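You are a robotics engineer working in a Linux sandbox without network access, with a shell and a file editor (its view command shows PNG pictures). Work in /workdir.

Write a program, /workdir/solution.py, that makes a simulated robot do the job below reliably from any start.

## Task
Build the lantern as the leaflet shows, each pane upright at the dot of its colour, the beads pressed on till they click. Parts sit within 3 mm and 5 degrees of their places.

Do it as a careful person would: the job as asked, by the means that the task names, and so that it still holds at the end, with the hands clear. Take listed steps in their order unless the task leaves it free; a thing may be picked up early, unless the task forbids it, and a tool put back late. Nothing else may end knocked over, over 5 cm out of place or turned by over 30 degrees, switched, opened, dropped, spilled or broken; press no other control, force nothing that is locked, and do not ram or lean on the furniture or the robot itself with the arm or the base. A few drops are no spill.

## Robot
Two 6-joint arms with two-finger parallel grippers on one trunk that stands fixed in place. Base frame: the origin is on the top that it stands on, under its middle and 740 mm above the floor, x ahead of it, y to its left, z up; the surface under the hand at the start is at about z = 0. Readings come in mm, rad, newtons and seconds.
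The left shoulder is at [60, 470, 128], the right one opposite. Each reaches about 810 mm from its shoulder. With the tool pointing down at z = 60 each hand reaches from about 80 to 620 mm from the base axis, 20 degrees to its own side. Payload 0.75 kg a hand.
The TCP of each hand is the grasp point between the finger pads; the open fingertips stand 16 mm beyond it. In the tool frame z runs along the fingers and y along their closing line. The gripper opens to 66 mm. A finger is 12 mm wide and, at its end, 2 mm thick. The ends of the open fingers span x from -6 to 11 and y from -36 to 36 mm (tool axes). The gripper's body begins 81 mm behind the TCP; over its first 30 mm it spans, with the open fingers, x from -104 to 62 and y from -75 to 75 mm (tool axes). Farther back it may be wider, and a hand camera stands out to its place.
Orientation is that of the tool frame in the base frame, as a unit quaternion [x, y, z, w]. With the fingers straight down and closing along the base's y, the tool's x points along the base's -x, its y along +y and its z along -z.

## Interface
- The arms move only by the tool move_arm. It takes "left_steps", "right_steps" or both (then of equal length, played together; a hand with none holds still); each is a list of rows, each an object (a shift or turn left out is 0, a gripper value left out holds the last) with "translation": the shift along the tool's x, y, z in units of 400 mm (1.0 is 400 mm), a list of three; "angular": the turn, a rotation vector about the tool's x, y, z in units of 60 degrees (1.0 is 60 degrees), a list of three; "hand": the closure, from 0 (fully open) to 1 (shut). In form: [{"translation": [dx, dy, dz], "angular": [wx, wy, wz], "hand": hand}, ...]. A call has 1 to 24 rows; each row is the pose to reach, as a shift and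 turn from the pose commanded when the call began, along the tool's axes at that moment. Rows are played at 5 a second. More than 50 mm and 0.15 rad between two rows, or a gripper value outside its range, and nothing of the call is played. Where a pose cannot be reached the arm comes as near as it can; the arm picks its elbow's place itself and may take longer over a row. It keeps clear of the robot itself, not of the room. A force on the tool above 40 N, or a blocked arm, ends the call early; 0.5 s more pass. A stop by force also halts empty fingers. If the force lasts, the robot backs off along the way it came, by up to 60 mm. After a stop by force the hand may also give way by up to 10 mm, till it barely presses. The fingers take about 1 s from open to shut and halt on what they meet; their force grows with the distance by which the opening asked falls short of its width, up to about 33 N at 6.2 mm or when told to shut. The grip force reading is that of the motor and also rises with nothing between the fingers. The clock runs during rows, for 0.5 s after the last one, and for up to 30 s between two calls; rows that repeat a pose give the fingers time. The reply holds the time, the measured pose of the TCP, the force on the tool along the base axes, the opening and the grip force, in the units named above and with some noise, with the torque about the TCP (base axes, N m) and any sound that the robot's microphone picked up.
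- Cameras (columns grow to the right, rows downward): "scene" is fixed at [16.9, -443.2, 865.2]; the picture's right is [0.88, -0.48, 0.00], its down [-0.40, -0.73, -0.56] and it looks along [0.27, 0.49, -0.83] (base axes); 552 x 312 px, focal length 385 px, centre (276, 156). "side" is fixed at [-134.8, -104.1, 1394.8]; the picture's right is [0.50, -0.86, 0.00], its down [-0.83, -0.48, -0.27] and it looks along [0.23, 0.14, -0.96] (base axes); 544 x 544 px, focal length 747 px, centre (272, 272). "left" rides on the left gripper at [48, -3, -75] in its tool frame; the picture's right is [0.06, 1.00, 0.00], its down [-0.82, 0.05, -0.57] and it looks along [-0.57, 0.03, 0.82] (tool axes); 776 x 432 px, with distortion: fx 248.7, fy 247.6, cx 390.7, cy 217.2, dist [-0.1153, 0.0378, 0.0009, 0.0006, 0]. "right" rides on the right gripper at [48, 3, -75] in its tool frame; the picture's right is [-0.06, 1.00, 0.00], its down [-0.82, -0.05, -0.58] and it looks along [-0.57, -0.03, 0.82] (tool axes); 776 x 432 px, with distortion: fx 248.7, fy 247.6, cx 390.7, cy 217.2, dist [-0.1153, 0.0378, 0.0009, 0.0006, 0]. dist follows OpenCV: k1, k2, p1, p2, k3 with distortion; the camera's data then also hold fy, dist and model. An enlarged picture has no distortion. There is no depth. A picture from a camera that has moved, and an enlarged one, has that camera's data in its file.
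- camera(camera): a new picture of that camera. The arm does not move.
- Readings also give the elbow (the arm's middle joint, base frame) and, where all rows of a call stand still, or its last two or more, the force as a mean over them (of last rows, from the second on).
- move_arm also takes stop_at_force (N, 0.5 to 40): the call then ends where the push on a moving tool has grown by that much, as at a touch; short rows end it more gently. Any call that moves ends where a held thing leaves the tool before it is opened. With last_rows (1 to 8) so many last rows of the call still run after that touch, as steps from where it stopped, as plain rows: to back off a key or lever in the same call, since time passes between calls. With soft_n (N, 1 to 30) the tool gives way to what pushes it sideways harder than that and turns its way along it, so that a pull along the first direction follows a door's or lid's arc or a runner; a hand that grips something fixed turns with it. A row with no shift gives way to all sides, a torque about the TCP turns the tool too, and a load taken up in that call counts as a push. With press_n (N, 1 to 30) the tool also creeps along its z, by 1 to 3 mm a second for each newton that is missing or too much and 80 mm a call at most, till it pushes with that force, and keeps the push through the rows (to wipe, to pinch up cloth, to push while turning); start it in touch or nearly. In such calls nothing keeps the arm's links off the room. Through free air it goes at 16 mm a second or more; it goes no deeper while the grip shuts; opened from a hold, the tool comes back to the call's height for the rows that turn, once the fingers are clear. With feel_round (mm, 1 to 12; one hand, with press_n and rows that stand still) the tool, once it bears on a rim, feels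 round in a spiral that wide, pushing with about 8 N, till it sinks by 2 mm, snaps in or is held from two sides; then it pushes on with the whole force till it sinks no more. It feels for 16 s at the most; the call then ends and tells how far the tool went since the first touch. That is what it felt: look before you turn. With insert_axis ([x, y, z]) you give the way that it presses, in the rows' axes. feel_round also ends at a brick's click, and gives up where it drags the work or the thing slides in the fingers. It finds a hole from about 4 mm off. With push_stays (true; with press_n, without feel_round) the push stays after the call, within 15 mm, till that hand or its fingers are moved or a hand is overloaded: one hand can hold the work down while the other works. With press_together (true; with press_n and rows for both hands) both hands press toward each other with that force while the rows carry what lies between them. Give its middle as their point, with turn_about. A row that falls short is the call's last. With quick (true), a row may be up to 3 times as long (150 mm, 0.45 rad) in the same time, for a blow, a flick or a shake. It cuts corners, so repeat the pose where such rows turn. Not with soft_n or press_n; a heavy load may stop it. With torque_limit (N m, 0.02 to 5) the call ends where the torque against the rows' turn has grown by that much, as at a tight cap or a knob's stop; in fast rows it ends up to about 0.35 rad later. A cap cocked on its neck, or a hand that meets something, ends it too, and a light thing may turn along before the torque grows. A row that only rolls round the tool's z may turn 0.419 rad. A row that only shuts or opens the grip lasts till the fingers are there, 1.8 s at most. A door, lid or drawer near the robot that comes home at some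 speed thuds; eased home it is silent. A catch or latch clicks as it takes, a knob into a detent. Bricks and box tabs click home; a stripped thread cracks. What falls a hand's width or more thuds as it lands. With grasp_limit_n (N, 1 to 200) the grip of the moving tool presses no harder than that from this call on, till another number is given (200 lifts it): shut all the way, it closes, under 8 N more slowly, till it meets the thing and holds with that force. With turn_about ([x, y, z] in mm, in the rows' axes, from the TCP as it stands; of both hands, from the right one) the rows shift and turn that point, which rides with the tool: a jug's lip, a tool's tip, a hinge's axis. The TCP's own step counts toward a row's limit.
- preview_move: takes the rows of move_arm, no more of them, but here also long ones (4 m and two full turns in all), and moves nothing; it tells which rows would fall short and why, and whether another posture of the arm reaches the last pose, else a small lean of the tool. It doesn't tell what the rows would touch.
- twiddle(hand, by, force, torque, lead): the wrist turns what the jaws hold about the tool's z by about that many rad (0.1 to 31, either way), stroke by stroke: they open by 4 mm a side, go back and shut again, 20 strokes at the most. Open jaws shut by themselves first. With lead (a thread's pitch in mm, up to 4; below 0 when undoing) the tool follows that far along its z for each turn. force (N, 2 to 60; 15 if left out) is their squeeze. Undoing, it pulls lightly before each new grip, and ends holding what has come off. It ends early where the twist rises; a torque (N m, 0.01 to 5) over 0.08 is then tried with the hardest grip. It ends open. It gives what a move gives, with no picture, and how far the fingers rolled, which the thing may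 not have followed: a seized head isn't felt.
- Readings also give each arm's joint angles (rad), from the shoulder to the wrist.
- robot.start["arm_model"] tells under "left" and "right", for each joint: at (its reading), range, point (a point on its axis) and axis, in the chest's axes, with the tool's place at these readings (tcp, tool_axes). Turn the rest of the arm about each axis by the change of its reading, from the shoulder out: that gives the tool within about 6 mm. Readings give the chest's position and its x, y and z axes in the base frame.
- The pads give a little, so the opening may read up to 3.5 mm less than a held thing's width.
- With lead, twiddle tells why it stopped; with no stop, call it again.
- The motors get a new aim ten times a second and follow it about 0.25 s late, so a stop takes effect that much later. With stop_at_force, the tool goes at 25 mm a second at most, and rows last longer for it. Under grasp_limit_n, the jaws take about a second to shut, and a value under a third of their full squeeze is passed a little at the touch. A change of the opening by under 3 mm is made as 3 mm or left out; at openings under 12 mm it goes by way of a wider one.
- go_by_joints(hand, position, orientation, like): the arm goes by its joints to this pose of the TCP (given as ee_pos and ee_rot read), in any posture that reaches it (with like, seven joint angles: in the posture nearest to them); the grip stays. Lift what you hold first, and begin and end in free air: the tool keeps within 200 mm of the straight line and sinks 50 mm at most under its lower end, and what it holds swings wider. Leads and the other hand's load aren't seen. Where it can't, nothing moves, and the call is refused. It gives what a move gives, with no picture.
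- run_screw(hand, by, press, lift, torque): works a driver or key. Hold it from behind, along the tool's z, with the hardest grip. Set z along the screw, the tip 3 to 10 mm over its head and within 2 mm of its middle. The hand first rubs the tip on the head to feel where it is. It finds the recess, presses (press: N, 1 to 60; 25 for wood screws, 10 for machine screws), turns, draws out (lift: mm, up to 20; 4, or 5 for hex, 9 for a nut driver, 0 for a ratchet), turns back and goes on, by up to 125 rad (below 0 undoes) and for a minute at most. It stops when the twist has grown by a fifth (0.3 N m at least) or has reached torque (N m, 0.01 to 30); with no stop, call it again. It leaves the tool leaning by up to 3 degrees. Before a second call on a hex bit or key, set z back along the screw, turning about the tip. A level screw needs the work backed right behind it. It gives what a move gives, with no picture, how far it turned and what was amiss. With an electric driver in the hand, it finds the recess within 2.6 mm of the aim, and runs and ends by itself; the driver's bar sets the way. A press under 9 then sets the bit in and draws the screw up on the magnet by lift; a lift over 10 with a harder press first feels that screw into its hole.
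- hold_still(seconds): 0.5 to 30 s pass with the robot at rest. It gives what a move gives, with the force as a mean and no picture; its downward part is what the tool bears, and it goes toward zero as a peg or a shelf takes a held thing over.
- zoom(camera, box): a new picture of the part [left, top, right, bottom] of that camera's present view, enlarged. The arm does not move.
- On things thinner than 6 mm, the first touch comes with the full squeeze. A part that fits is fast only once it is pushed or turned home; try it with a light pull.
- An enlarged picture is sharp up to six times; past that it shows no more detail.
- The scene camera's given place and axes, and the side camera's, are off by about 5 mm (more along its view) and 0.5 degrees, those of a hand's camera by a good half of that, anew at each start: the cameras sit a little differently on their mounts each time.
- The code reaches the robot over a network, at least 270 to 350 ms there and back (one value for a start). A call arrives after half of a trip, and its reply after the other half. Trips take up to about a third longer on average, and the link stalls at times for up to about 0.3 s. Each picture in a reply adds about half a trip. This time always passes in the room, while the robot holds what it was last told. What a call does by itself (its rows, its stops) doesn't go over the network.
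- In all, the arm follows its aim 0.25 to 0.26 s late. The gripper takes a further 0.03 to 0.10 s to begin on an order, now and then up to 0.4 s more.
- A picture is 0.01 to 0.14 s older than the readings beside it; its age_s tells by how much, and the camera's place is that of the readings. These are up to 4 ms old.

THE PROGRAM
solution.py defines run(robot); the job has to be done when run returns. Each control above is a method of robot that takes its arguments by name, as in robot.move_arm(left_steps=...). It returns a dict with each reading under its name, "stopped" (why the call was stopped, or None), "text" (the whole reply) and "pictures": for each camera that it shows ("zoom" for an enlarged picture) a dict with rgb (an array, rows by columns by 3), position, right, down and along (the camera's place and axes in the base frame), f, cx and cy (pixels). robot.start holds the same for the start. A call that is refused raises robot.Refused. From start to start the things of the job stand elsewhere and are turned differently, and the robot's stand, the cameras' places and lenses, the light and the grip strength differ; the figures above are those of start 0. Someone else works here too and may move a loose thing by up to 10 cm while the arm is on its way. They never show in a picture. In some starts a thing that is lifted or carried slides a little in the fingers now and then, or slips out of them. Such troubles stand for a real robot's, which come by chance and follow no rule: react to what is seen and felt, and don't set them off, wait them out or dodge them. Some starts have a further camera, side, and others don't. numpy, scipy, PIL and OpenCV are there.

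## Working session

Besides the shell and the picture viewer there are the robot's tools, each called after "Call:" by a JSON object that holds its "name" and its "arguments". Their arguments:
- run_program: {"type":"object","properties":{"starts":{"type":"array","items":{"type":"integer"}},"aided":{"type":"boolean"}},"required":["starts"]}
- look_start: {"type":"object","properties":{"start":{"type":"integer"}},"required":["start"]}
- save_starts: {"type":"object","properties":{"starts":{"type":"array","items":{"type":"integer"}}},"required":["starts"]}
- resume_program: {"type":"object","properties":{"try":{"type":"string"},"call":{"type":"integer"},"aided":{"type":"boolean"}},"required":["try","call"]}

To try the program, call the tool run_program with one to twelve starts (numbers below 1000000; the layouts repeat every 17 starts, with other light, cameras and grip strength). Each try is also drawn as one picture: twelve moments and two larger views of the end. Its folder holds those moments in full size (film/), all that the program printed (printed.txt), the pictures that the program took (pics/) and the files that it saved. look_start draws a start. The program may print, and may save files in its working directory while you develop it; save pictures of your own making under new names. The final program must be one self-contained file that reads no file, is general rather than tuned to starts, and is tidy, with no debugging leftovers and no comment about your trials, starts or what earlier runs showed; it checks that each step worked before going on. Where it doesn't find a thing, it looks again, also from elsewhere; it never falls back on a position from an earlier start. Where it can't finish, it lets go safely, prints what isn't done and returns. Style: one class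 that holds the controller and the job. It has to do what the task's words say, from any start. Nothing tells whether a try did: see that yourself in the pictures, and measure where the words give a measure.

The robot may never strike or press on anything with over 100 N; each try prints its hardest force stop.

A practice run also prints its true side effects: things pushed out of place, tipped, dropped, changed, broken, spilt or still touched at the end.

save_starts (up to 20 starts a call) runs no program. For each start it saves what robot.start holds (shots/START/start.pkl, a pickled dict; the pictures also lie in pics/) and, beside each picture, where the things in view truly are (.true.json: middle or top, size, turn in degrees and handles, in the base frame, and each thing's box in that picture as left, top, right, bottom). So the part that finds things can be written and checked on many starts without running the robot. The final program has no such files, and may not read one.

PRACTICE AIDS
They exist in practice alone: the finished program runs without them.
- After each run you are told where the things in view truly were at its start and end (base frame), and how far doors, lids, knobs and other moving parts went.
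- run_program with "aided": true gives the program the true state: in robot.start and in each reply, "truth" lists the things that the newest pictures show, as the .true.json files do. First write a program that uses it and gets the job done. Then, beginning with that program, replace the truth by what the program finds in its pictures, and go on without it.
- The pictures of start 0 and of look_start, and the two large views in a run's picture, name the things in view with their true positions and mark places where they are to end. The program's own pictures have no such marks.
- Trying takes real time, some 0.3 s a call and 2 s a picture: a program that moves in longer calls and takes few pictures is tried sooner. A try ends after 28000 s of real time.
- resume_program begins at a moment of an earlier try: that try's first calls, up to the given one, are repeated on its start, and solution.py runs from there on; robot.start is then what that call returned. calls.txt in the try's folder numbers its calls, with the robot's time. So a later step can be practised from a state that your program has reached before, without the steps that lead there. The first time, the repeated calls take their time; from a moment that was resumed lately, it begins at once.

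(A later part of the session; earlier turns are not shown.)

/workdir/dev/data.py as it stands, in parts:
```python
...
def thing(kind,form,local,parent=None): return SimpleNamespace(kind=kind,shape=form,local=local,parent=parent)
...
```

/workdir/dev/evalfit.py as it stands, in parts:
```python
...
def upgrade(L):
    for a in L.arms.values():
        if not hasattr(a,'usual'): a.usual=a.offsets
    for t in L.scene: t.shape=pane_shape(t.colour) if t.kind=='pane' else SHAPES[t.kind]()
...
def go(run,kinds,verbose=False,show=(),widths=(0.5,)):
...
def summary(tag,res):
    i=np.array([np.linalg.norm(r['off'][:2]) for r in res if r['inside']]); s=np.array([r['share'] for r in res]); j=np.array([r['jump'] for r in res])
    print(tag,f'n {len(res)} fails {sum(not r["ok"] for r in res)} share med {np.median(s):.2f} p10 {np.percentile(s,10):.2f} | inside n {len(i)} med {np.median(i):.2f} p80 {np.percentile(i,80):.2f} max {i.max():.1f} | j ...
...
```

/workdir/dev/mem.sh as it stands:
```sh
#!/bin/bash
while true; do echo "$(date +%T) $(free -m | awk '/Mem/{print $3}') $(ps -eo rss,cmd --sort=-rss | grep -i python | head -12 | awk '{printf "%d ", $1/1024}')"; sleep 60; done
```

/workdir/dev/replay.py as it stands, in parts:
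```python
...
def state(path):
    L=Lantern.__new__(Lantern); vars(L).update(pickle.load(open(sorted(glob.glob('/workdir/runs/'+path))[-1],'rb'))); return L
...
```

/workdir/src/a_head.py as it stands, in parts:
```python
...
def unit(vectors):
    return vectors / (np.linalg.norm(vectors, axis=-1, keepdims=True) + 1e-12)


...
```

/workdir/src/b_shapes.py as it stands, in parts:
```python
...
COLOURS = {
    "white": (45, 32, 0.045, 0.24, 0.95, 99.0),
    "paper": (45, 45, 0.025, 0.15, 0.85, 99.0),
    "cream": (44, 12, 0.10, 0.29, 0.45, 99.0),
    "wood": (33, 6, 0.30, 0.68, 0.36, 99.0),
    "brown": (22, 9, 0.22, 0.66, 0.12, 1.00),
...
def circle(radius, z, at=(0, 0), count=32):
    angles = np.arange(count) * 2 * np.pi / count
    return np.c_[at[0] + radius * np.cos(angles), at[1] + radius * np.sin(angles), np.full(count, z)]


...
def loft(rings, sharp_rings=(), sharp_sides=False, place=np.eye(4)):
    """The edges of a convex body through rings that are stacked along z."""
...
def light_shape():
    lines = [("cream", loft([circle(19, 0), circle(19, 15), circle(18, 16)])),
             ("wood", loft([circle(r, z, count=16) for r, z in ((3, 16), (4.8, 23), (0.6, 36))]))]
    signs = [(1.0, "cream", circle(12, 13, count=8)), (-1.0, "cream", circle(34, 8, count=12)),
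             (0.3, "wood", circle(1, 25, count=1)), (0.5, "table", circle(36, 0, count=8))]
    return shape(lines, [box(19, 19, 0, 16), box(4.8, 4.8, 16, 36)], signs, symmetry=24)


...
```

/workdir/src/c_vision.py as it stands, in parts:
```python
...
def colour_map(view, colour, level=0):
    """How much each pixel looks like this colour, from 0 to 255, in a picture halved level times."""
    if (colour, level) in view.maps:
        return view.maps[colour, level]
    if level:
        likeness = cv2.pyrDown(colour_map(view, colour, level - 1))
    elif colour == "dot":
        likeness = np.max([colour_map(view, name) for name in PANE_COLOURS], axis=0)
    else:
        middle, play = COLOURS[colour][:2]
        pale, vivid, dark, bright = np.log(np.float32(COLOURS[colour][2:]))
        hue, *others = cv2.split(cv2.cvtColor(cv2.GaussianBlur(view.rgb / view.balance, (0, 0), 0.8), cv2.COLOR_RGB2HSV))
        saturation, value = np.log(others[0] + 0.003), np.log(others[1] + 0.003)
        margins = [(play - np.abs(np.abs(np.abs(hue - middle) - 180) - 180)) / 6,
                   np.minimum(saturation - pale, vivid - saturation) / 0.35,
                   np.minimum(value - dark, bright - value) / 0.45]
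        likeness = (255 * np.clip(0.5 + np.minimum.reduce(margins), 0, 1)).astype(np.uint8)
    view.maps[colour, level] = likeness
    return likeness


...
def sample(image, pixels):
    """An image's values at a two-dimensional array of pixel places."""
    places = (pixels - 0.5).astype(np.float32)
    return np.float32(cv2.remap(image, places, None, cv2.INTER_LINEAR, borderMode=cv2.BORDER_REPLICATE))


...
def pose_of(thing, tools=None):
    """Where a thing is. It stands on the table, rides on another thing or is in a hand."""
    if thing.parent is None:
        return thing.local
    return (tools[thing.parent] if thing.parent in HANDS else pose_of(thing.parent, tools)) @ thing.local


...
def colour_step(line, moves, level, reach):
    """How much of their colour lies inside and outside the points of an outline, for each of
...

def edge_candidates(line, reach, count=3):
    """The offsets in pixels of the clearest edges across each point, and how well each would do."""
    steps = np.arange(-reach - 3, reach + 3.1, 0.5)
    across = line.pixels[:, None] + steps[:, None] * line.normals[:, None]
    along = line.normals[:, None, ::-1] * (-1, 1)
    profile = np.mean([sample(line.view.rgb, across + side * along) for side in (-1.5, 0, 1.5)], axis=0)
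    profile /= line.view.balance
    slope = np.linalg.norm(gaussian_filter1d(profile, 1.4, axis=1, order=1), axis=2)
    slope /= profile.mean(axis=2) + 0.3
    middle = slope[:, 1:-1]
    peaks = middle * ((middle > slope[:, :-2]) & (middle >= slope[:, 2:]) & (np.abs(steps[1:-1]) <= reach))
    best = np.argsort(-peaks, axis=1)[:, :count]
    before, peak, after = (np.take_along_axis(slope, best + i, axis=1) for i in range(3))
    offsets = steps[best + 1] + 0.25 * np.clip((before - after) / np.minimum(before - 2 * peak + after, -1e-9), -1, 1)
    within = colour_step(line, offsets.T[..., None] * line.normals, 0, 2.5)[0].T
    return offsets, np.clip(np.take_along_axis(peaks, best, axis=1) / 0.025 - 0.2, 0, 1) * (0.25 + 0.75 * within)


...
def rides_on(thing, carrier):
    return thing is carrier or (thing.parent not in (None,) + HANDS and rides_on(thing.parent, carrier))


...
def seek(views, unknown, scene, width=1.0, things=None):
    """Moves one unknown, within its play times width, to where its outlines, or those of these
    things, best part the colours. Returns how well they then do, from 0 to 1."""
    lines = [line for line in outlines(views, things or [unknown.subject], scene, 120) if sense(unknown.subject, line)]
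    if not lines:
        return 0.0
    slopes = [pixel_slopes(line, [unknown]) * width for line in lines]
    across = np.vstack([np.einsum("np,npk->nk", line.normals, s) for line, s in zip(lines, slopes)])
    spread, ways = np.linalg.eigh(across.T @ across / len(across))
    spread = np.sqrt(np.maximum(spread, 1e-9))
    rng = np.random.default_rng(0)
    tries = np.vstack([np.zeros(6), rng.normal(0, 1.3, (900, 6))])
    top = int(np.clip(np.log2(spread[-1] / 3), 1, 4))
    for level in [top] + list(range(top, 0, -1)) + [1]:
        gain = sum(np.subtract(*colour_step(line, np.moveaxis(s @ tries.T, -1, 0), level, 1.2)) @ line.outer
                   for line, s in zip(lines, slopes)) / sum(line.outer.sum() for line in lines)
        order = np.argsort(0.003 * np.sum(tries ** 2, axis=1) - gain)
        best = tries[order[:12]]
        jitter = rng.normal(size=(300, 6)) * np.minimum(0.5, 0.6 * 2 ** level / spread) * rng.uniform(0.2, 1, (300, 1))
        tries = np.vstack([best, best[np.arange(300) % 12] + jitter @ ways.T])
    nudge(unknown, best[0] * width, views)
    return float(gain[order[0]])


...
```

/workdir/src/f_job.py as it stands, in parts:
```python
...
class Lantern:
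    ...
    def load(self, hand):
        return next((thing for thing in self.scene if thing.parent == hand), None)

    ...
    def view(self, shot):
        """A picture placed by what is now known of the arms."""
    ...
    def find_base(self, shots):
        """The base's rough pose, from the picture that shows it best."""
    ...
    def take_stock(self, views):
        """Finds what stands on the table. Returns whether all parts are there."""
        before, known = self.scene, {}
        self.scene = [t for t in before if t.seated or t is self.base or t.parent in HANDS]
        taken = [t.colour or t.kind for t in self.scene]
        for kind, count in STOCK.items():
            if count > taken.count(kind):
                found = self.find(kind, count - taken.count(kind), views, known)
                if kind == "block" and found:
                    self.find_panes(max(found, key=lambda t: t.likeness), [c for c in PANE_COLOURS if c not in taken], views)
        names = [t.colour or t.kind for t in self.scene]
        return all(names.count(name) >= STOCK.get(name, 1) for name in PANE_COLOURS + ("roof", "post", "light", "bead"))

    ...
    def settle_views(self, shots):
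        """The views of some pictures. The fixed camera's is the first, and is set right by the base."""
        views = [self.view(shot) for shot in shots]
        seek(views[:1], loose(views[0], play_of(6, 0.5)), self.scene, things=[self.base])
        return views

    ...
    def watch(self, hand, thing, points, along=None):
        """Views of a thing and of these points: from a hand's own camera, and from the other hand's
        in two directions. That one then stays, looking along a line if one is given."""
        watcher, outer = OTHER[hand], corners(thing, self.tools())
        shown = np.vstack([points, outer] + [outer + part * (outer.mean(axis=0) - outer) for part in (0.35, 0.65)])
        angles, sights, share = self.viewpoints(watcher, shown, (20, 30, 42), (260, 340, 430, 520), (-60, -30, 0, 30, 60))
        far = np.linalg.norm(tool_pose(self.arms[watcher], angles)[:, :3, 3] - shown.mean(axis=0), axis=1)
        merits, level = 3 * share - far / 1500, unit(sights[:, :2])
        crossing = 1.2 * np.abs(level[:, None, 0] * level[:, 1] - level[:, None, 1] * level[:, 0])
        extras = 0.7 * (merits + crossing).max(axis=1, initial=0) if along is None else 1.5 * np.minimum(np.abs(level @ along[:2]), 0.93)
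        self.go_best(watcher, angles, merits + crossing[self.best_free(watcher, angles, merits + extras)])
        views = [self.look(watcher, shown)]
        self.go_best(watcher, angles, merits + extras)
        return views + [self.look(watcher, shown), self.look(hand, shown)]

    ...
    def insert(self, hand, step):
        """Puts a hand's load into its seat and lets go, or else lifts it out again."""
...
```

View /workdir/m1.png

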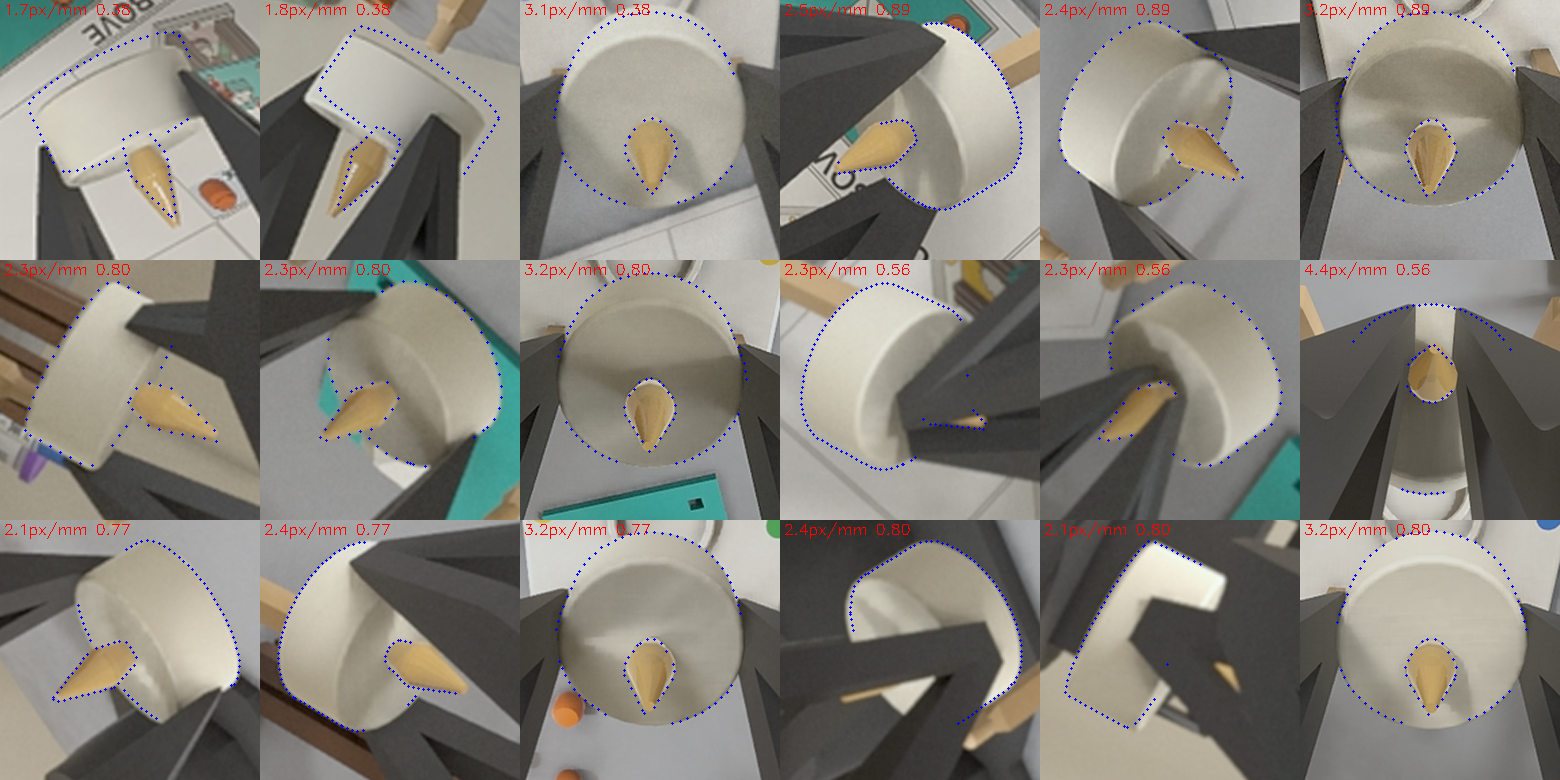

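```bash
cd /workdir && cp src/c_vision.py /tmp/c_vision.bak && python3 - <<'EOF'
def edit(p,pairs):
    s=open(p).read()
    for a,b in pairs:
        assert s.count(a)==1,(a,s.count(a)); s=s.replace(a,b)
    open(p,'w').write(s)
edit('src/c_vision.py',[
('''    elif colour == "dot":''','''    elif colour == "lightness":
        likeness = (60 * np.log(cv2.GaussianBlur(view.rgb / view.balance, (0, 0), 0.8).mean(axis=2) + 0.3) + 100).clip(0, 255).astype(np.uint8)
    elif colour == "dot":'''),
('''        gain = sum(np.subtract(*colour_step(line, np.moveaxis(s @ tries.T, -1, 0), level, 1.2)) @ line.outer
                   for line, s in zip(lines, slopes)) / sum(line.outer.sum() for line in lines)
''','''        gain = sum(parting(line, np.moveaxis(s @ tries.T, -1, 0), level) @ line.outer
                   for line, s in zip(lines, slopes)) / sum(line.outer.sum() for line in lines)
'''),
('''def edge_candidates(''','''KK = [0.7, 8]
def parting(line, moves, level):
    """How well each point of an outline parts its colour from the rest, or else light from shade."""
    inner, outer = colour_step(line, moves, level, 1.2)
    pixels, image = (line.pixels + moves - 0.5) / 2 ** level + 0.5, colour_map(line.view, "lightness", level)
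    contrast = np.abs(sample(image, pixels + line.normals) - sample(image, pixels - line.normals))
    return inner - outer + KK[0] * np.minimum(inner, outer) * np.minimum(contrast / KK[1], 1)


def edge_candidates('''),
])
edit('src/b_shapes.py',[('''    "wood":''','''    "ivory": (45, 25, 0.05, 0.29, 0.45, 99.0),
    "wood":'''),('lines = [("cream", loft([circle(19','lines = [("ivory", loft([circle(19')])
EOF
cat > /tmp/t5.py <<'EOF'
import sys; sys.path.insert(0,'/workdir/dev')
from evalfit import *
for kk,sat in eval(sys.argv[1]):
  V.KK[:]=kk; COLOURS['ivory']=(45,25,sat,.29,.45,99) if sat<.1 else COLOURS['cream']
  res=sum((go('026_start%d'%i,sys.argv[2].split(',')) for i in eval(sys.argv[3])),[])
  for k in sys.argv[2].split(','): summary(f'{kk} {sat} {k}',[r for r in res if r['kind']==k])
EOF
(python3 /tmp/t5.py "[((0,8),.1),((0,8),.05),((.7,8),.1)]" light 0,1,2,5,7,13,16 > /tmp/o0 & python3 /tmp/t5.py "[((.7,8),.05),((1,6),.05),((1,6),.03)]" light 0,1,2,5,7,13,16 > /tmp/o1; wait); cat /tmp/o0 /tmp/o1
```

```text
(0, 8) 0.1 light n 42 fails 2 share med 0.82 p10 0.71 | inside n 4 med 0.80 p80 1.26 max 1.7 | jump med 0.23 p90 1.31
(0, 8) 0.05 light n 42 fails 0 share med 0.82 p10 0.74 | inside n 3 med 0.62 p80 0.81 max 0.9 | jump med 0.19 p90 1.38
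(0.7, 8) 0.1 light n 42 fails 0 share med 0.82 p10 0.73 | inside n 3 med 0.62 p80 0.85 max 1.0 | jump med 0.20 p90 1.33
(0.7, 8) 0.05 light n 42 fails 0 share med 0.82 p10 0.72 | inside n 3 med 0.65 p80 0.83 max 1.0 | jump med 0.22 p90 1.34
(1, 6) 0.05 light n 42 fails 0 share med 0.82 p10 0.73 | inside n 3 med 0.59 p80 0.79 max 0.9 | jump med 0.20 p90 1.34
(1, 6) 0.03 light n 42 fails 0 share med 0.82 p10 0.73 | inside n 3 med 0.61 p80 0.83 max 1.0 | jump med 0.22 p90 1.33
```

```bash
cd /workdir && (python3 /tmp/t5.py "[((0,8),.05)]" post,pane,roof,bead 1,2,5,7,13,16 > /tmp/o0 & python3 /tmp/t5.py "[((.7,8),.05)]" post,pane,roof,bead 1,2,5,7,13,16 > /tmp/o1; wait); cat /tmp/o0 /tmp/o1
```

```text
(0, 8) 0.05 post n 74 fails 0 share med 0.90 p10 0.78 | inside n 22 med 0.96 p80 1.33 max 2.0 | jump med 0.24 p90 0.42
(0, 8) 0.05 pane n 79 fails 1 share med 0.80 p10 0.68 | inside n 21 med 0.89 p80 1.04 max 1.7 | jump med 0.27 p90 0.54
(0, 8) 0.05 roof n 18 fails 0 share med 0.87 p10 0.82 | inside n 5 med 0.36 p80 0.54 max 0.8 | jump med 0.30 p90 0.73
(0, 8) 0.05 bead n 102 fails 2 share med 0.64 p10 0.42 | inside n 16 med 0.70 p80 2.18 max 3.9 | jump med 0.30 p90 0.92
(0.7, 8) 0.05 post n 74 fails 0 share med 0.89 p10 0.78 | inside n 22 med 0.94 p80 1.32 max 2.2 | jump med 0.25 p90 0.43
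(0.7, 8) 0.05 pane n 79 fails 1 share med 0.80 p10 0.67 | inside n 21 med 0.86 p80 1.04 max 1.6 | jump med 0.27 p90 0.54
(0.7, 8) 0.05 roof n 18 fails 0 share med 0.87 p10 0.82 | inside n 5 med 0.37 p80 0.53 max 0.8 | jump med 0.31 p90 0.72
(0.7, 8) 0.05 bead n 102 fails 2 share med 0.63 p10 0.44 | inside n 16 med 0.58 p80 2.14 max 3.9 | jump med 0.28 p90 0.94
```

```bash
cd /workdir && cp /tmp/c_vision.bak src/c_vision.py && python3 - <<'EOF'
p='src/f_job.py'; s=open(p).read()
a="merits, level = 3 * share - far / 1500, unit(sights[:, :2])"
assert a in s
s=s.replace(a,"merits, level = 3 * share - far / 1500 + self.rng.uniform(0, 0.4 * thing.misses, len(far)), unit(sights[:, :2])")
open(p,'w').write(s)
EOF
cat > dev/evalstock.py <<'EOF'
import sys; sys.path.insert(0,'/workdir/dev')
from evalfit import *
for run in sys.argv[1:]:
    L=state(f'{run}/ck_*_survey*'); upgrade(L); old=list(L.scene); shots=pickle.load(open(f'/workdir/runs/{run}/shots.pkl','rb')); t0=time.time()
    b=L.find_base(shots[:7]); L.scene=[L.base]
    ok=L.take_stock(L.settle_views(shots))
    d=lambda t:min(np.linalg.norm((pose_of(t)-pose_of(o))[:3,3]) for o in old if o.kind==t.kind) if any(o.kind==t.kind for o in old) else -1
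    print(run,ok,f'base {d(b):.0f}',' '.join(f'{t.kind[:2]}{t.likeness:.2f}'+(f'!{d(t):.0f}' if abs(d(t))>2 or d(t)<0 else '') for t in L.scene[1:]),f'{time.time()-t0:.0f}s',flush=True)
EOF
(python3 dev/evalstock.py 026_start{0,1,2,4} > /tmp/o0 & python3 dev/evalstock.py 026_start{5,7,13,16} > /tmp/o1; wait); cat /tmp/o0 /tmp/o1
```

```text
026_start0 True base 2 le0.37 bl0.32 pa0.41 pa0.43 pa0.56 pa0.60 ro0.36 po0.43 po0.52 po0.49 po0.41 li0.39 be0.42 be0.43 be0.44 be0.42 9s
026_start1 True base 1 le0.37 bl0.39 pa0.59 pa0.54 pa0.63 pa0.49 ro0.51 po0.47 po0.47 po0.44 po0.49 li0.41 be0.53 be0.44 be0.48 be0.34 8s
026_start2 True base 0 le0.37 bl0.32 pa0.41 pa0.69 pa0.65 pa0.64 ro0.51 po0.69 po0.53 po0.67 po0.45 li0.40 be0.47 be0.51 be0.41 be0.39 7s
026_start4 True base 1 le0.33 bl0.28 pa0.31 pa0.60 pa0.41 pa0.55 ro0.54 po0.45 po0.37 po0.47 po0.34 li0.43 be0.21 be0.32 be0.25 be0.32 8s
026_start5 True base 1 le0.46 bl0.32 pa0.61 pa0.49 pa0.55 pa0.49 ro0.45 po0.61 po0.61 po0.73 po0.59 li0.37 be0.52 be0.50 be0.50 be0.54 9s
026_start7 True base 0 le0.42 bl0.35 pa0.69 pa0.61 pa0.74 pa0.63 ro0.54 po0.51 po0.56 po0.69 po0.61 li0.57 be0.62 be0.57 be0.49 be0.42 8s
026_start13 True base 0 le0.36 bl0.32 pa0.44 pa0.53 pa0.52 pa0.66 ro0.57 po0.59 po0.43 po0.60 po0.48 li0.33 be0.47 be0.36 be0.59 be0.34 7s
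026_start16 True base 1 le0.48 bl0.27 pa0.37 pa0.33 pa0.40 pa0.49 ro0.51 po0.46 po0.59 po0.58 po0.64 li0.44 be0.41 be0.44 be0.36 be0.40 7s
```

```bash
cd /workdir && python3 - <<'EOF'
p='src/f_job.py'; s=open(p).read()
a="self.scene = [t for t in before if t.seated or t is self.base or t.parent in HANDS]"
assert a in s
s=s.replace(a,"self.scene = [t for t in self.scene if rides_on(t, self.base) or t.parent in HANDS]").replace("        before, known = self.scene, {}\n","").replace("        taken = [t.colour or t.kind for t in self.scene]\n","        taken, known = [t.colour or t.kind for t in self.scene], {}\n")
open(p,'w').write(s)
EOF
python3 dev/evalstock.py 026_start0 && cat solution.py && rm -rf /tmp/src_031 && cp -r src /tmp/src_031; pgrep -f mem.sh || (nohup dev/mem.sh >/dev/null 2>&1 &)
```

```text
026_start0 True base 2 le0.37 bl0.32 pa0.41 pa0.43 pa0.56 pa0.60 ro0.36 po0.43 po0.52 po0.49 po0.41 li0.39 be0.42 be0.43 be0.44 be0.42 8s
import sys; sys.path[:0]=['/workdir/src','/workdir/dev']
import f_job as M, wrap as Wr
def run(robot):
    Wr.make(M)(robot).build()
5652
```

Call:
{"name": "run_program", "arguments": {"starts": [17,19,21,22,33,14,20,26,25,28]}}

```text
start 17: the program ran to its end; ended at 1745 s after 878 calls; force stops 0; side effects: none; picture: runs/031_start17/film.png
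truly, at the start (base frame, mm): lantern base middle [320.0, 52.0, 62.0], turned 156.0 degrees; battery tea light middle [261.0, 355.0, 18.0], turned 102.0 degrees; grooved post middle [165.0, 96.0, 45.0], turned -75.0 degrees; grooved post middle [85.0, 229.0, 45.0], turned 174.0 degrees; grooved post middle [268.0, 280.0, 45.0], turned 59.0 degrees; grooved post middle [344.0, 208.0, 45.0], turned -125.0 degrees; lantern pane middle [238.0, -161.0, 51.0], turned -5.0 degrees; lantern pane middle [228.0, -263.0, 51.0], turned -5.0 degrees; lantern pane middle [242.0, -114.0, 51.0], turned -5.0 degrees; lantern pane middle [233.0, -214.0, 51.0], turned -5.0 degrees; lantern roof middle [357.0, 515.0, 21.0], turned 36.0 degrees; cap bead middle [140.0, 6.0, 9.0], turned -158.0 degrees; cap bead middle [86.0, -159.0, 9.0], turned -105.0 degrees; cap bead middle [124.0, -33.0, 9.0], turned -102.0 degrees; cap bead middle [193.0, -39.0, 9.0], turned -4.0 degrees; slotted block middle [235.0, -187.0, 11.0], turned -95.0 degrees
truly, at the end (base frame, mm): lantern base middle [318.0, 54.0, 62.0], turned 154.0 degrees; battery tea light middle [319.0, 54.0, 38.0], turned -72.0 degrees; grooved post middle [374.0, 73.0, 65.0], turned -120.0 degrees; grooved post middle [262.0, 35.0, 65.0], turned -26.0 degrees; grooved post middle [337.0, -2.0, 65.0], turned -30.0 degrees; grooved post middle [299.0, 110.0, 65.0], turned -26.0 degrees; lantern pane middle [300.0, 17.0, 65.0], turned -25.0 degrees; lantern pane middle [356.0, 36.0, 65.0], turned -115.0 degrees; lantern pane middle [280.0, 73.0, 65.0], turned -116.0 degrees; lantern pane middle [336.0, 92.0, 65.0], turned 155.0 degrees; lantern roof middle [318.0, 54.0, 131.0], turned -116.0 degrees; cap bead middle [374.0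, 73.0, 125.0], turned 133.0 degrees; cap bead middle [337.0, -2.0, 125.0], turned -41.0 degrees; cap bead middle [262.0, 35.0, 125.0], turned 175.0 degrees; cap bead middle [299.0, 110.0, 125.0], turned 14.0 degrees; glue stick lid middle [600.0, 610.0, 76.0], turned -40.0 degrees
Looking again, as the pane isn't seen in the hand.
Looking again, as the roof isn't where it was.
The lantern is built.

start 19: the program ran to its end; ended at 1688 s after 812 calls; force stops 0; side effects: none; picture: runs/031_start19/film.png
truly, at the start (base frame, mm): lantern base middle [346.0, 185.0, 62.0], turned -177.0 degrees; battery tea light middle [455.0, 366.0, 18.0], turned 64.0 degrees; grooved post middle [258.0, 88.0, 45.0], turned 135.0 degrees; grooved post middle [504.0, 421.0, 45.0], turned 97.0 degrees; grooved post middle [241.0, 28.0, 45.0], turned 179.0 degrees; grooved post middle [495.0, 485.0, 45.0], turned 166.0 degrees; lantern pane middle [380.0, -91.0, 51.0], turned -6.0 degrees; lantern pane middle [369.0, -193.0, 51.0], turned -6.0 degrees; lantern pane middle [385.0, -44.0, 51.0], turned -6.0 degrees; lantern pane middle [374.0, -144.0, 51.0], turned -6.0 degrees; lantern roof middle [323.0, 397.0, 21.0], turned -68.0 degrees; cap bead middle [288.0, -113.0, 9.0], turned 63.0 degrees; cap bead middle [86.0, 43.0, 9.0], turned -101.0 degrees; cap bead middle [284.0, 32.0, 9.0], turned 15.0 degrees; cap bead middle [232.0, -54.0, 9.0], turned -145.0 degrees; slotted block middle [377.0, -117.0, 11.0], turned -96.0 degrees
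truly, at the end (base frame, mm): lantern base middle [345.0, 189.0, 62.0], turned -175.0 degrees; battery tea light middle [344.0, 190.0, 38.0], turned -21.0 degrees; grooved post middle [299.0, 228.0, 65.0], turned -88.0 degrees; grooved post middle [390.0, 151.0, 65.0], turned -171.0 degrees; grooved post middle [383.0, 235.0, 65.0], turned 3.0 degrees; grooved post middle [306.0, 144.0, 65.0], turned 95.0 degrees; lantern pane middle [348.0, 147.0, 65.0], turned -176.0 degrees; lantern pane middle [386.0, 194.0, 65.0], turned 95.0 degrees; lantern pane middle [302.0, 186.0, 65.0], turned 95.0 degrees; lantern pane middle [341.0, 231.0, 65.0], turned -174.0 degrees; lantern roof middle [344.0, 189.0, 131.0], turned 95.0 degrees; cap bead middle [299.0, 228.0, 125.0], turned 117.0 degrees; cap bead middle [390.0, 151.0, 125.0], turned 45.0 degrees; cap bead middle [306.0, 144.0, 125.0], turned 51.0 degrees; cap bead middle [383.0, 235.0, 125.0], turned -140.0 degrees
Looking again, as the bead isn't where it was.
The lantern is built.

start 21: the program ran to its end; ended at 1788 s after 854 calls; force stops 0; side effects: none; picture: runs/031_start21/film.png
truly, at the start (base frame, mm): lantern base middle [95.0, 269.0, 62.0], turned 61.0 degrees; battery tea light middle [295.0, 130.0, 18.0], turned -118.0 degrees; grooved post middle [180.0, -42.0, 45.0], turned -25.0 degrees; grooved post middle [324.0, -34.0, 45.0], turned 83.0 degrees; grooved post middle [206.0, 15.0, 45.0], turned 59.0 degrees; grooved post middle [248.0, -95.0, 45.0], turned -111.0 degrees; lantern pane middle [369.0, -186.0, 51.0], turned -15.0 degrees; lantern pane middle [342.0, -285.0, 51.0], turned -15.0 degrees; lantern pane middle [381.0, -141.0, 51.0], turned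 -15.0 degrees; lantern pane middle [355.0, -237.0, 51.0], turned -15.0 degrees; lantern roof middle [356.0, 288.0, 21.0], turned 68.0 degrees; cap bead middle [79.0, -206.0, 9.0], turned 66.0 degrees; cap bead middle [242.0, -194.0, 9.0], turned -98.0 degrees; cap bead middle [327.0, -76.0, 9.0], turned -143.0 degrees; cap bead middle [240.0, -268.0, 9.0], turned 23.0 degrees; slotted block middle [362.0, -212.0, 11.0], turned -105.0 degrees
truly, at the end (base frame, mm): lantern base middle [97.0, 273.0, 62.0], turned 63.0 degrees; battery tea light middle [97.0, 274.0, 38.0], turned -146.0 degrees; grooved post middle [40.0, 255.0, 65.0], turned -113.0 degrees; grooved post middle [78.0, 330.0, 65.0], turned 67.0 degrees; grooved post middle [115.0, 217.0, 65.0], turned 153.0 degrees; grooved post middle [153.0, 292.0, 65.0], turned 59.0 degrees; lantern pane middle [59.0, 293.0, 65.0], turned -118.0 degrees; lantern pane middle [78.0, 236.0, 65.0], turned -27.0 degrees; lantern pane middle [116.0, 312.0, 65.0], turned 153.0 degrees; lantern pane middle [134.0, 254.0, 65.0], turned 64.0 degrees; lantern roof middle [97.0, 274.0, 131.0], turned 153.0 degrees; cap bead middle [40.0, 255.0, 125.0], turned -111.0 degrees; cap bead middle [115.0, 217.0, 125.0], turned -92.0 degrees; cap bead middle [78.0, 330.0, 125.0], turned 49.0 degrees; cap bead middle [153.0, 292.0, 125.0], turned 36.0 degrees; glue stick lid middle [600.0, 460.0, 76.0], turned -40.0 degrees
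The lantern is built.

start 22: the program ran to its end; ended at 1638 s after 827 calls; force stops 0; side effects: none; picture: runs/031_start22/film.png
truly, at the start (base frame, mm): lantern base middle [155.0, 49.0, 62.0], turned -164.0 degrees; battery tea light middle [408.0, 200.0, 18.0], turned 138.0 degrees; grooved post middle [312.0, 66.0, 45.0], turned 156.0 degrees; grooved post middle [296.0, 121.0, 45.0], turned -109.0 degrees; grooved post middle [261.0, 194.0, 45.0], turned -92.0 degrees; grooved post middle [421.0, 74.0, 45.0], turned -3.0 degrees; lantern pane middle [455.0, -85.0, 51.0], turned -27.0 degrees; lantern pane middle [409.0, -177.0, 51.0], turned -27.0 degrees; lantern pane middle [477.0, -43.0, 51.0], turned -27.0 degrees; lantern pane middle [432.0, -132.0, 51.0], turned -27.0 degrees; lantern roof middle [405.0, 443.0, 21.0], turned -52.0 degrees; cap bead middle [140.0, -75.0, 9.0], turned -54.0 degrees; cap bead middle [114.0, -131.0, 9.0], turned 110.0 degrees; cap bead middle [309.0, -83.0, 9.0], turned 178.0 degrees; cap bead middle [154.0, -136.0, 9.0], turned 165.0 degrees; slotted block middle [443.0, -108.0, 11.0], turned -117.0 degrees
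truly, at the end (base frame, mm): lantern base middle [151.0, 54.0, 62.0], turned -168.0 degrees; battery tea light middle [151.0, 55.0, 38.0], turned -105.0 degrees; grooved post middle [101.0, 87.0, 65.0], turned 11.0 degrees; grooved post middle [119.0, 5.0, 65.0], turned -78.0 degrees; grooved post middle [201.0, 22.0, 65.0], turned -168.0 degrees; grooved post middle [183.0, 104.0, 65.0], turned -165.0 degrees; lantern pane middle [161.0, 14.0, 65.0], turned 12.0 degrees; lantern pane middle [193.0, 64.0, 65.0], turned -78.0 degrees; lantern pane middle [110.0, 46.0, 65.0], turned 103.0 degrees; lantern pane middle [143.0, 95.0, 65.0], turned 12.0 degrees; lantern roof middle [152.0, 55.0, 131.0], turned 12.0 degrees; cap bead middle [201.0, 22.0, 125.0], turned -159.0 degrees; cap bead middle [184.0, 104.0, 125.0], turned 93.0 degrees; cap bead middle [119.0, 4.0, 125.0], turned -54.0 degrees; cap bead middle [101.0, 87.0, 125.0], turned 161.0 degrees
Looking again, as the bead isn't where it was.
Looking again, as the fingers missed the bead.
The lantern is built.

start 33: the program ran to its end; ended at 1060 s after 436 calls; force stops 0; side effects: none; picture: runs/031_start33/film.png
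truly, at the start (base frame, mm): lantern base middle [90.0, 223.0, 62.0], turned 0.0 degrees; battery tea light middle [457.0, 95.0, 18.0], turned -20.0 degrees; grooved post middle [364.0, 312.0, 45.0], turned 79.0 degrees; grooved post middle [154.0, 0.0, 45.0], turned 154.0 degrees; grooved post middle [475.0, 8.0, 45.0], turned 155.0 degrees; grooved post middle [331.0, -93.0, 45.0], turned 65.0 degrees; lantern pane middle [328.0, -229.0, 51.0], turned 2.0 degrees; lantern pane middle [332.0, -332.0, 51.0], turned 2.0 degrees; lantern pane middle [327.0, -182.0, 51.0], turned 2.0 degrees; lantern pane middle [330.0, -282.0, 51.0], turned 2.0 degrees; lantern roof middle [255.0, 441.0, 21.0], turned -10.0 degrees; cap bead middle [222.0, 39.0, 9.0], turned 33.0 degrees; cap bead middle [223.0, -114.0, 9.0], turned 40.0 degrees; cap bead middle [321.0, -33.0, 9.0], turned -149.0 degrees; cap bead middle [229.0, -60.0, 9.0], turned -127.0 degrees; slotted block middle [329.0, -256.0, 11.0], turned -88.0 degrees
truly, at the end (base frame, mm): lantern base middle [91.0, 226.0, 62.0], turned -1.0 degrees; battery tea light middle [90.0, 225.0, 38.0], turned -171.0 degrees; grooved post middle [133.0, 268.0, 65.0], turned -1.0 degrees; grooved post middle [48.0, 185.0, 65.0], turned 1.0 degrees; grooved post middle [50.0, 268.0, 65.0], turned -1.0 degrees; grooved post middle [133.0, 184.0, 65.0], turned -91.0 degrees; lantern pane middle [328.0, -230.0, 51.0], turned 2.0 degrees; lantern pane middle [125.0, -46.0, 2.0], turned 156.0 degrees; lantern pane middle [327.0, -183.0, 51.0], turned 2.0 degrees; lantern pane middle [330.0, -283.0, 51.0], turned 2.0 degrees; lantern roof middle [255.0, 441.0, 21.0], turned -10.0 degrees; cap bead middle [222.0, 39.0, 9.0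], turned 33.0 degrees; cap bead middle [223.0, -114.0, 9.0], turned 40.0 degrees; cap bead middle [321.0, -33.0, 9.0], turned -149.0 degrees; cap bead middle [229.0, -60.0, 9.0], turned -127.0 degrees; slotted block middle [329.0, -256.0, 11.0], turned -88.0 degrees
Looking again, as the left camera finds no place to look from.
Looking again, as the left camera finds no place to look from.
Looking again, as the left camera finds no place to look from.
Looking again, as the left camera finds no place to look from.
Looking again, as the left camera finds no place to look from.
Looking again, as the left camera finds no place to look from.
Stopped, as the left camera finds no place to look from. Not fitted: green pane, blue pane, red pane, yellow pane, roof, bead, bead, bead, bead.

start 14: the program ran to its end; ended at 1515 s after 754 calls; force stops 0; side effects: none; picture: runs/031_start14/film.png
truly, at the start (base frame, mm): lantern base middle [319.0, 63.0, 62.0], turned 40.0 degrees; battery tea light middle [141.0, 121.0, 18.0], turned 19.0 degrees; grooved post middle [285.0, -81.0, 45.0], turned -126.0 degrees; grooved post middle [46.0, 139.0, 45.0], turned 118.0 degrees; grooved post middle [221.0, 262.0, 45.0], turned -49.0 degrees; grooved post middle [110.0, 62.0, 45.0], turned 101.0 degrees; lantern pane middle [291.0, -244.0, 51.0], turned 14.0 degrees; lantern pane middle [316.0, -343.0, 51.0], turned 14.0 degrees; lantern pane middle [280.0, -198.0, 51.0], turned 14.0 degrees; lantern pane middle [304.0, -295.0, 51.0], turned 14.0 degrees; lantern roof middle [315.0, 308.0, 21.0], turned -176.0 degrees; cap bead middle [149.0, -23.0, 9.0], turned -20.0 degrees; cap bead middle [77.0, -181.0, 9.0], turned 5.0 degrees; cap bead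 middle [201.0, -100.0, 9.0], turned 178.0 degrees; cap bead middle [110.0, -58.0, 9.0], turned -108.0 degrees; slotted block middle [298.0, -269.0, 11.0], turned -76.0 degrees
truly, at the end (base frame, mm): lantern base middle [319.0, 63.0, 62.0], turned 41.0 degrees; battery tea light middle [318.0, 63.0, 38.0], turned 149.0 degrees; grooved post middle [323.0, 123.0, 65.0], turned -49.0 degrees; grooved post middle [259.0, 68.0, 65.0], turned 40.0 degrees; grooved post middle [378.0, 59.0, 65.0], turned -45.0 degrees; grooved post middle [314.0, 4.0, 65.0], turned 41.0 degrees; lantern pane middle [291.0, 95.0, 65.0], turned -139.0 degrees; lantern pane middle [286.0, 36.0, 65.0], turned -49.0 degrees; lantern pane middle [350.0, 91.0, 65.0], turned 130.0 degrees; lantern pane middle [346.0, 31.0, 65.0], turned -140.0 degrees; lantern roof middle [319.0, 64.0, 131.0], turned -49.0 degrees; cap bead middle [259.0, 68.0, 125.0], turned -12.0 degrees; cap bead middle [314.0, 4.0, 125.0], turned -76.0 degrees; cap bead middle [323.0, 123.0, 125.0], turned -159.0 degrees; cap bead middle [378.0, 59.0, 125.0], turned -39.0 degrees; slotted block middle [298.0, -271.0, 11.0], turned -76.0 degrees
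The lantern is built.

start 20: the program ran to its end; ended at 1041 s after 482 calls; force stops 0; side effects: none; picture: runs/031_start20/film.png
truly, at the start (base frame, mm): lantern base middle [187.0, 47.0, 62.0], turned -23.0 degrees; battery tea light middle [464.0, -26.0, 18.0], turned 8.0 degrees; grooved post middle [354.0, 102.0, 45.0], turned 95.0 degrees; grooved post middle [390.0, 9.0, 45.0], turned 165.0 degrees; grooved post middle [229.0, 210.0, 45.0], turned 80.0 degrees; grooved post middle [300.0, 112.0, 45.0], turned 71.0 degrees; lantern pane middle [303.0, -229.0, 51.0], turned 23.0 degrees; lantern pane middle [343.0, -324.0, 51.0], turned 23.0 degrees; lantern pane middle [284.0, -186.0, 51.0], turned 23.0 degrees; lantern pane middle [323.0, -278.0, 51.0], turned 23.0 degrees; lantern roof middle [308.0, 387.0, 21.0], turned 109.0 degrees; cap bead middle [154.0, -111.0, 9.0], turned 81.0 degrees; cap bead middle [154.0, -73.0, 9.0], turned 61.0 degrees; cap bead middle [300.0, -65.0, 9.0], turned -166.0 degrees; cap bead middle [227.0, -90.0, 9.0], turned 134.0 degrees; slotted block middle [313.0, -254.0, 11.0], turned -67.0 degrees
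truly, at the end (base frame, mm): lantern base middle [187.0, 46.0, 62.0], turned -23.0 degrees; battery tea light middle [187.0, 46.0, 38.0], turned 75.0 degrees; grooved post middle [131.0, 23.0, 65.0], turned 67.0 degrees; grooved post middle [164.0, 101.0, 65.0], turned -18.0 degrees; grooved post middle [242.0, 69.0, 65.0], turned -23.0 degrees; grooved post middle [210.0, -9.0, 65.0], turned -113.0 degrees; lantern pane middle [303.0, -229.0, 51.0], turned 23.0 degrees; lantern pane middle [148.0, 62.0, 65.0], turned -113.0 degrees; lantern pane middle [284.0, -186.0, 51.0], turned 23.0 degrees; lantern pane middle [323.0, -278.0, 51.0], turned 23.0 degrees; lantern roof middle [308.0, 387.0, 21.0], turned 109.0 degrees; cap bead middle [154.0, -111.0, 9.0], turned 81.0 degrees; cap bead middle [154.0, -73.0, 9.0], turned 61.0 degrees; cap bead middle [300.0, -65.0, 9.0], turned -166.0 degrees; cap bead middle [227.0, -90.0, 9.0], turned 134.0 degrees; slotted block middle [313.0, -254.0, 11.0], turned -67.0 degrees
Looking again, as no hand can bring a pane to its place.
Looking again, as no hand can bring a pane to its place.
Looking again, as no hand can bring a pane to its place.
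Looking again, as no hand can bring a pane to its place.
Looking again, as no hand can bring a pane to its place.
Looking again, as no hand can bring a pane to its place.
Stopped, as no hand can bring a pane to its place. Not fitted: blue pane, red pane, yellow pane, roof, bead, bead, bead, bead.

start 26: the program ran to its end; ended at 1562 s after 764 calls; force stops 0; side effects: none; picture: runs/031_start26/film.png
truly, at the start (base frame, mm): lantern base middle [297.0, -87.0, 62.0], turned 96.0 degrees; battery tea light middle [68.0, 86.0, 18.0], turned -156.0 degrees; grooved post middle [436.0, 385.0, 45.0], turned 32.0 degrees; grooved post middle [300.0, 257.0, 45.0], turned 160.0 degrees; grooved post middle [262.0, 106.0, 45.0], turned -78.0 degrees; grooved post middle [89.0, -117.0, 45.0], turned 175.0 degrees; lantern pane middle [331.0, -297.0, 51.0], turned 5.0 degrees; lantern pane middle [341.0, -400.0, 51.0], turned 5.0 degrees; lantern pane middle [327.0, -250.0, 51.0], turned 5.0 degrees; lantern pane middle [336.0, -350.0, 51.0], turned 5.0 degrees; lantern roof middle [159.0, 302.0, 21.0], turned 76.0 degrees; cap bead middle [45.0, -82.0, 9.0], turned -149.0 degrees; cap bead middle [45.0, -185.0, 9.0], turned 73.0 degrees; cap bead middle [245.0, -203.0, 9.0], turned 111.0 degrees; cap bead middle [111.0, -273.0, 9.0], turned -9.0 degrees; slotted block middle [334.0, -324.0, 11.0], turned -85.0 degrees
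truly, at the end (base frame, mm): lantern base middle [297.0, -89.0, 62.0], turned 97.0 degrees; battery tea light middle [297.0, -89.0, 38.0], turned 90.0 degrees; grooved post middle [344.0, -125.0, 65.0], turned 98.0 degrees; grooved post middle [260.0, -135.0, 65.0], turned -84.0 degrees; grooved post middle [334.0, -42.0, 65.0], turned -174.0 degrees; grooved post middle [251.0, -52.0, 65.0], turned -84.0 degrees; lantern pane middle [255.0, -93.0, 65.0], turned -83.0 degrees; lantern pane middle [302.0, -130.0, 65.0], turned -173.0 degrees; lantern pane middle [292.0, -47.0, 65.0], turned -173.0 degrees; lantern pane middle [339.0, -83.0, 65.0], turned -84.0 degrees; lantern roof middle [298.0, -89.0, 131.0], turned -83.0 degrees; cap bead middle [344.0, -125.0, 125.0], turned -158.0 degrees; cap bead middle [334.0, -42.0, 125.0], turned -29.0 degrees; cap bead middle [261.0, -135.0, 125.0], turned -137.0 degrees; cap bead middle [251.0, -52.0, 125.0], turned -64.0 degrees; slotted block middle [333.0, -326.0, 11.0], turned -85.0 degrees
Looking again, as the fingers missed the bead.
The lantern is built.

start 25: the program ran to its end; ended at 1430 s after 707 calls; force stops 0; side effects: none; picture: runs/031_start25/film.png
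truly, at the start (base frame, mm): lantern base middle [251.0, 19.0, 62.0], turned -88.0 degrees; battery tea light middle [332.0, 171.0, 18.0], turned -59.0 degrees; grooved post middle [436.0, 58.0, 45.0], turned 178.0 degrees; grooved post middle [427.0, 149.0, 45.0], turned 122.0 degrees; grooved post middle [211.0, 319.0, 45.0], turned 41.0 degrees; grooved post middle [379.0, 31.0, 45.0], turned 104.0 degrees; lantern pane middle [417.0, -154.0, 51.0], turned -33.0 degrees; lantern pane middle [361.0, -240.0, 51.0], turned -33.0 degrees; lantern pane middle [443.0, -114.0, 51.0], turned -33.0 degrees; lantern pane middle [388.0, -198.0, 51.0], turned -33.0 degrees; lantern roof middle [319.0, 338.0, 21.0], turned -82.0 degrees; cap bead middle [122.0, -25.0, 9.0], turned -57.0 degrees; cap bead middle [136.0, -123.0, 9.0], turned -90.0 degrees; cap bead middle [280.0, -80.0, 9.0], turned -115.0 degrees; cap bead middle [175.0, -133.0, 9.0], turned -77.0 degrees; slotted block middle [402.0, -176.0, 11.0], turned -123.0 degrees
truly, at the end (base frame, mm): lantern base middle [250.0, 20.0, 62.0], turned -88.0 degrees; battery tea light middle [251.0, 19.0, 38.0], turned -90.0 degrees; grooved post middle [207.0, 60.0, 65.0], turned 93.0 degrees; grooved post middle [291.0, 63.0, 65.0], turned 90.0 degrees; grooved post middle [294.0, -21.0, 65.0], turned -88.0 degrees; grooved post middle [210.0, -24.0, 65.0], turned 92.0 degrees; lantern pane middle [292.0, 22.0, 65.0], turned -88.0 degrees; lantern pane middle [248.0, 62.0, 65.0], turned 2.0 degrees; lantern pane middle [252.0, -22.0, 65.0], turned 2.0 degrees; lantern pane middle [208.0, 19.0, 65.0], turned -88.0 degrees; lantern roof middle [250.0, 20.0, 131.0], turned -88.0 degrees; cap bead middle [207.0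, 60.0, 125.0], turned 166.0 degrees; cap bead middle [291.0, 63.0, 125.0], turned 127.0 degrees; cap bead middle [293.0, -21.0, 125.0], turned -98.0 degrees; cap bead middle [209.0, -24.0, 125.0], turned -139.0 degrees
Looking again, as the fingers missed the bead.
The lantern is built.

start 28: the program ran to its end; ended at 1454 s after 737 calls; force stops 0; side effects: none; picture: runs/031_start28/film.png
truly, at the start (base frame, mm): lantern base middle [274.0, 156.0, 62.0], turned -11.0 degrees; battery tea light middle [337.0, 322.0, 18.0], turned 135.0 degrees; grooved post middle [234.0, 284.0, 45.0], turned -63.0 degrees; grooved post middle [378.0, 73.0, 45.0], turned -21.0 degrees; grooved post middle [492.0, 107.0, 45.0], turned -104.0 degrees; grooved post middle [440.0, 163.0, 45.0], turned -104.0 degrees; lantern pane middle [440.0, -70.0, 51.0], turned -23.0 degrees; lantern pane middle [400.0, -165.0, 51.0], turned -23.0 degrees; lantern pane middle [459.0, -27.0, 51.0], turned -23.0 degrees; lantern pane middle [419.0, -119.0, 51.0], turned -23.0 degrees; lantern roof middle [386.0, 509.0, 21.0], turned -91.0 degrees; cap bead middle [314.0, -62.0, 9.0], turned 103.0 degrees; cap bead middle [89.0, 44.0, 9.0], turned 73.0 degrees; cap bead middle [250.0, 47.0, 9.0], turned 2.0 degrees; cap bead middle [273.0, -34.0, 9.0], turned -154.0 degrees; slotted block middle [430.0, -94.0, 11.0], turned -113.0 degrees
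truly, at the end (base frame, mm): lantern base middle [273.0, 160.0, 62.0], turned -12.0 degrees; battery tea light middle [273.0, 161.0, 38.0], turned 138.0 degrees; grooved post middle [322.0, 193.0, 65.0], turned -12.0 degrees; grooved post middle [305.0, 111.0, 65.0], turned 164.0 degrees; grooved post middle [240.0, 210.0, 65.0], turned -9.0 degrees; grooved post middle [222.0, 128.0, 65.0], turned 78.0 degrees; lantern pane middle [281.0, 201.0, 65.0], turned -12.0 degrees; lantern pane middle [232.0, 169.0, 65.0], turned 78.0 degrees; lantern pane middle [314.0, 152.0, 65.0], turned 78.0 degrees; lantern pane middle [263.0, 120.0, 65.0], turned -11.0 degrees; lantern roof middle [272.0, 160.0, 131.0], turned 168.0 degrees; cap bead middle [240.0, 210.0, 125.0], turned 116.0 degrees; cap bead middle [305.0, 111.0, 125.0], turned -156.0 degrees; cap bead middle [322.0, 193.0, 125.0], turned -77.0 degrees; cap bead middle [223.0, 128.0, 125.0], turned -151.0 degrees
The lantern is built.
```

```bash
cd /workdir; dev/lg 031_start33 'RAISE|NOTE|choose|CHECK|follow|take_stock|REFUS' 170 | awk '$1>=240' | head -30; echo; dev/lg 031_start20 'RAISE|NOTE|choose|CHECK|follow|take_stock|find|REFUS' 170 | awk '$1>=230' | head -24; tail -3 /tmp/mem.log
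```

```text
243 CHECKPOINT fit_post real 451 cpu 29
243 choose post left at (330.1 -91.3 0|0 0 63.5) tilt 30
254 CHECKPOINT took_post real 465 cpu 30
262 CHECKPOINT lined real 483 cpu 31
289 CHECKPOINT fit_post real 536 cpu 34
289 choose pane right at (330.8 -330.4 6.0|0 1.8 -178.5) tilt 50
300 CHECKPOINT took_pane real 551 cpu 36
303 RAISE in line_up RuntimeError('the left camera finds no place to look from')
303 CHECKPOINT trouble real 560 cpu 36
321 follow_base (90.0 227.3 0|0 0 -0.9)
321 take_stock True
321 CHECKPOINT recovered real 605 cpu 43
323 RAISE in line_up RuntimeError('the left camera finds no place to look from')
323 CHECKPOINT trouble real 618 cpu 43
343 follow_base (88.8 227.5 0|0 0 -0.6)
343 take_stock True
343 CHECKPOINT recovered real 668 cpu 49
345 RAISE in line_up RuntimeError('the left camera finds no place to look from')
345 CHECKPOINT trouble real 680 cpu 49
364 follow_base (90.3 226.7 0|0 0 -0.9)
364 take_stock True
364 CHECKPOINT recovered real 735 cpu 56
366 RAISE in line_up RuntimeError('the left camera finds no place to look from')
366 CHECKPOINT trouble real 748 cpu 56
386 follow_base (89.5 227.3 0|0 0 -0.5)
386 take_stock True
386 CHECKPOINT recovered real 801 cpu 63
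388 RAISE in line_up RuntimeError('the left camera finds no place to look from')
388 CHECKPOINT trouble real 813 cpu 63
406 follow_base (90.1 225.9 0|0 0 -0.6)

254 CHECKPOINT fit_post real 466 cpu 31
254 choose post left at (225.5 210.3 0|0 0 78.6) tilt 20
264 CHECKPOINT took_post real 478 cpu 31
272 CHECKPOINT lined real 492 cpu 33
330 CHECKPOINT fit_post real 607 cpu 37
330 choose pane right at (341.9 -322.2 6.0|-0.4 2.1 -156.6) tilt 20
340 CHECKPOINT took_pane real 620 cpu 38
349 CHECKPOINT lined real 641 cpu 40
383 CHECKPOINT fit_pane real 726 cpu 43
383 RAISE in choose RuntimeError('no hand can bring a pane to its place')
383 CHECKPOINT trouble real 728 cpu 44
404 follow_base (184.1 44.9 0|0 0 67.8)
404 find leaflet 0.41@575,-34
404 find block 0.46@310,-254
404 find_panes blue:0.32 red:0.54 yellow:0.34
404 find roof 0.49@306,388
404 find bead 0.33@152,-111 0.28@152,-73 0.38@297,-66 0.36@224,-91
404 take_stock True
404 CHECKPOINT recovered real 767 cpu 51
404 RAISE in choose RuntimeError('no hand can bring a pane to its place')
404 CHECKPOINT trouble real 768 cpu 52
419 follow_base (183.9 45.6 0|0 0 67.8)
419 find leaflet 0.45@572,-34
419 find block 0.57@310,-254
17:19:11 337 23 2 
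17:20:11 324 23 2 
17:21:11 324 23 2 
```

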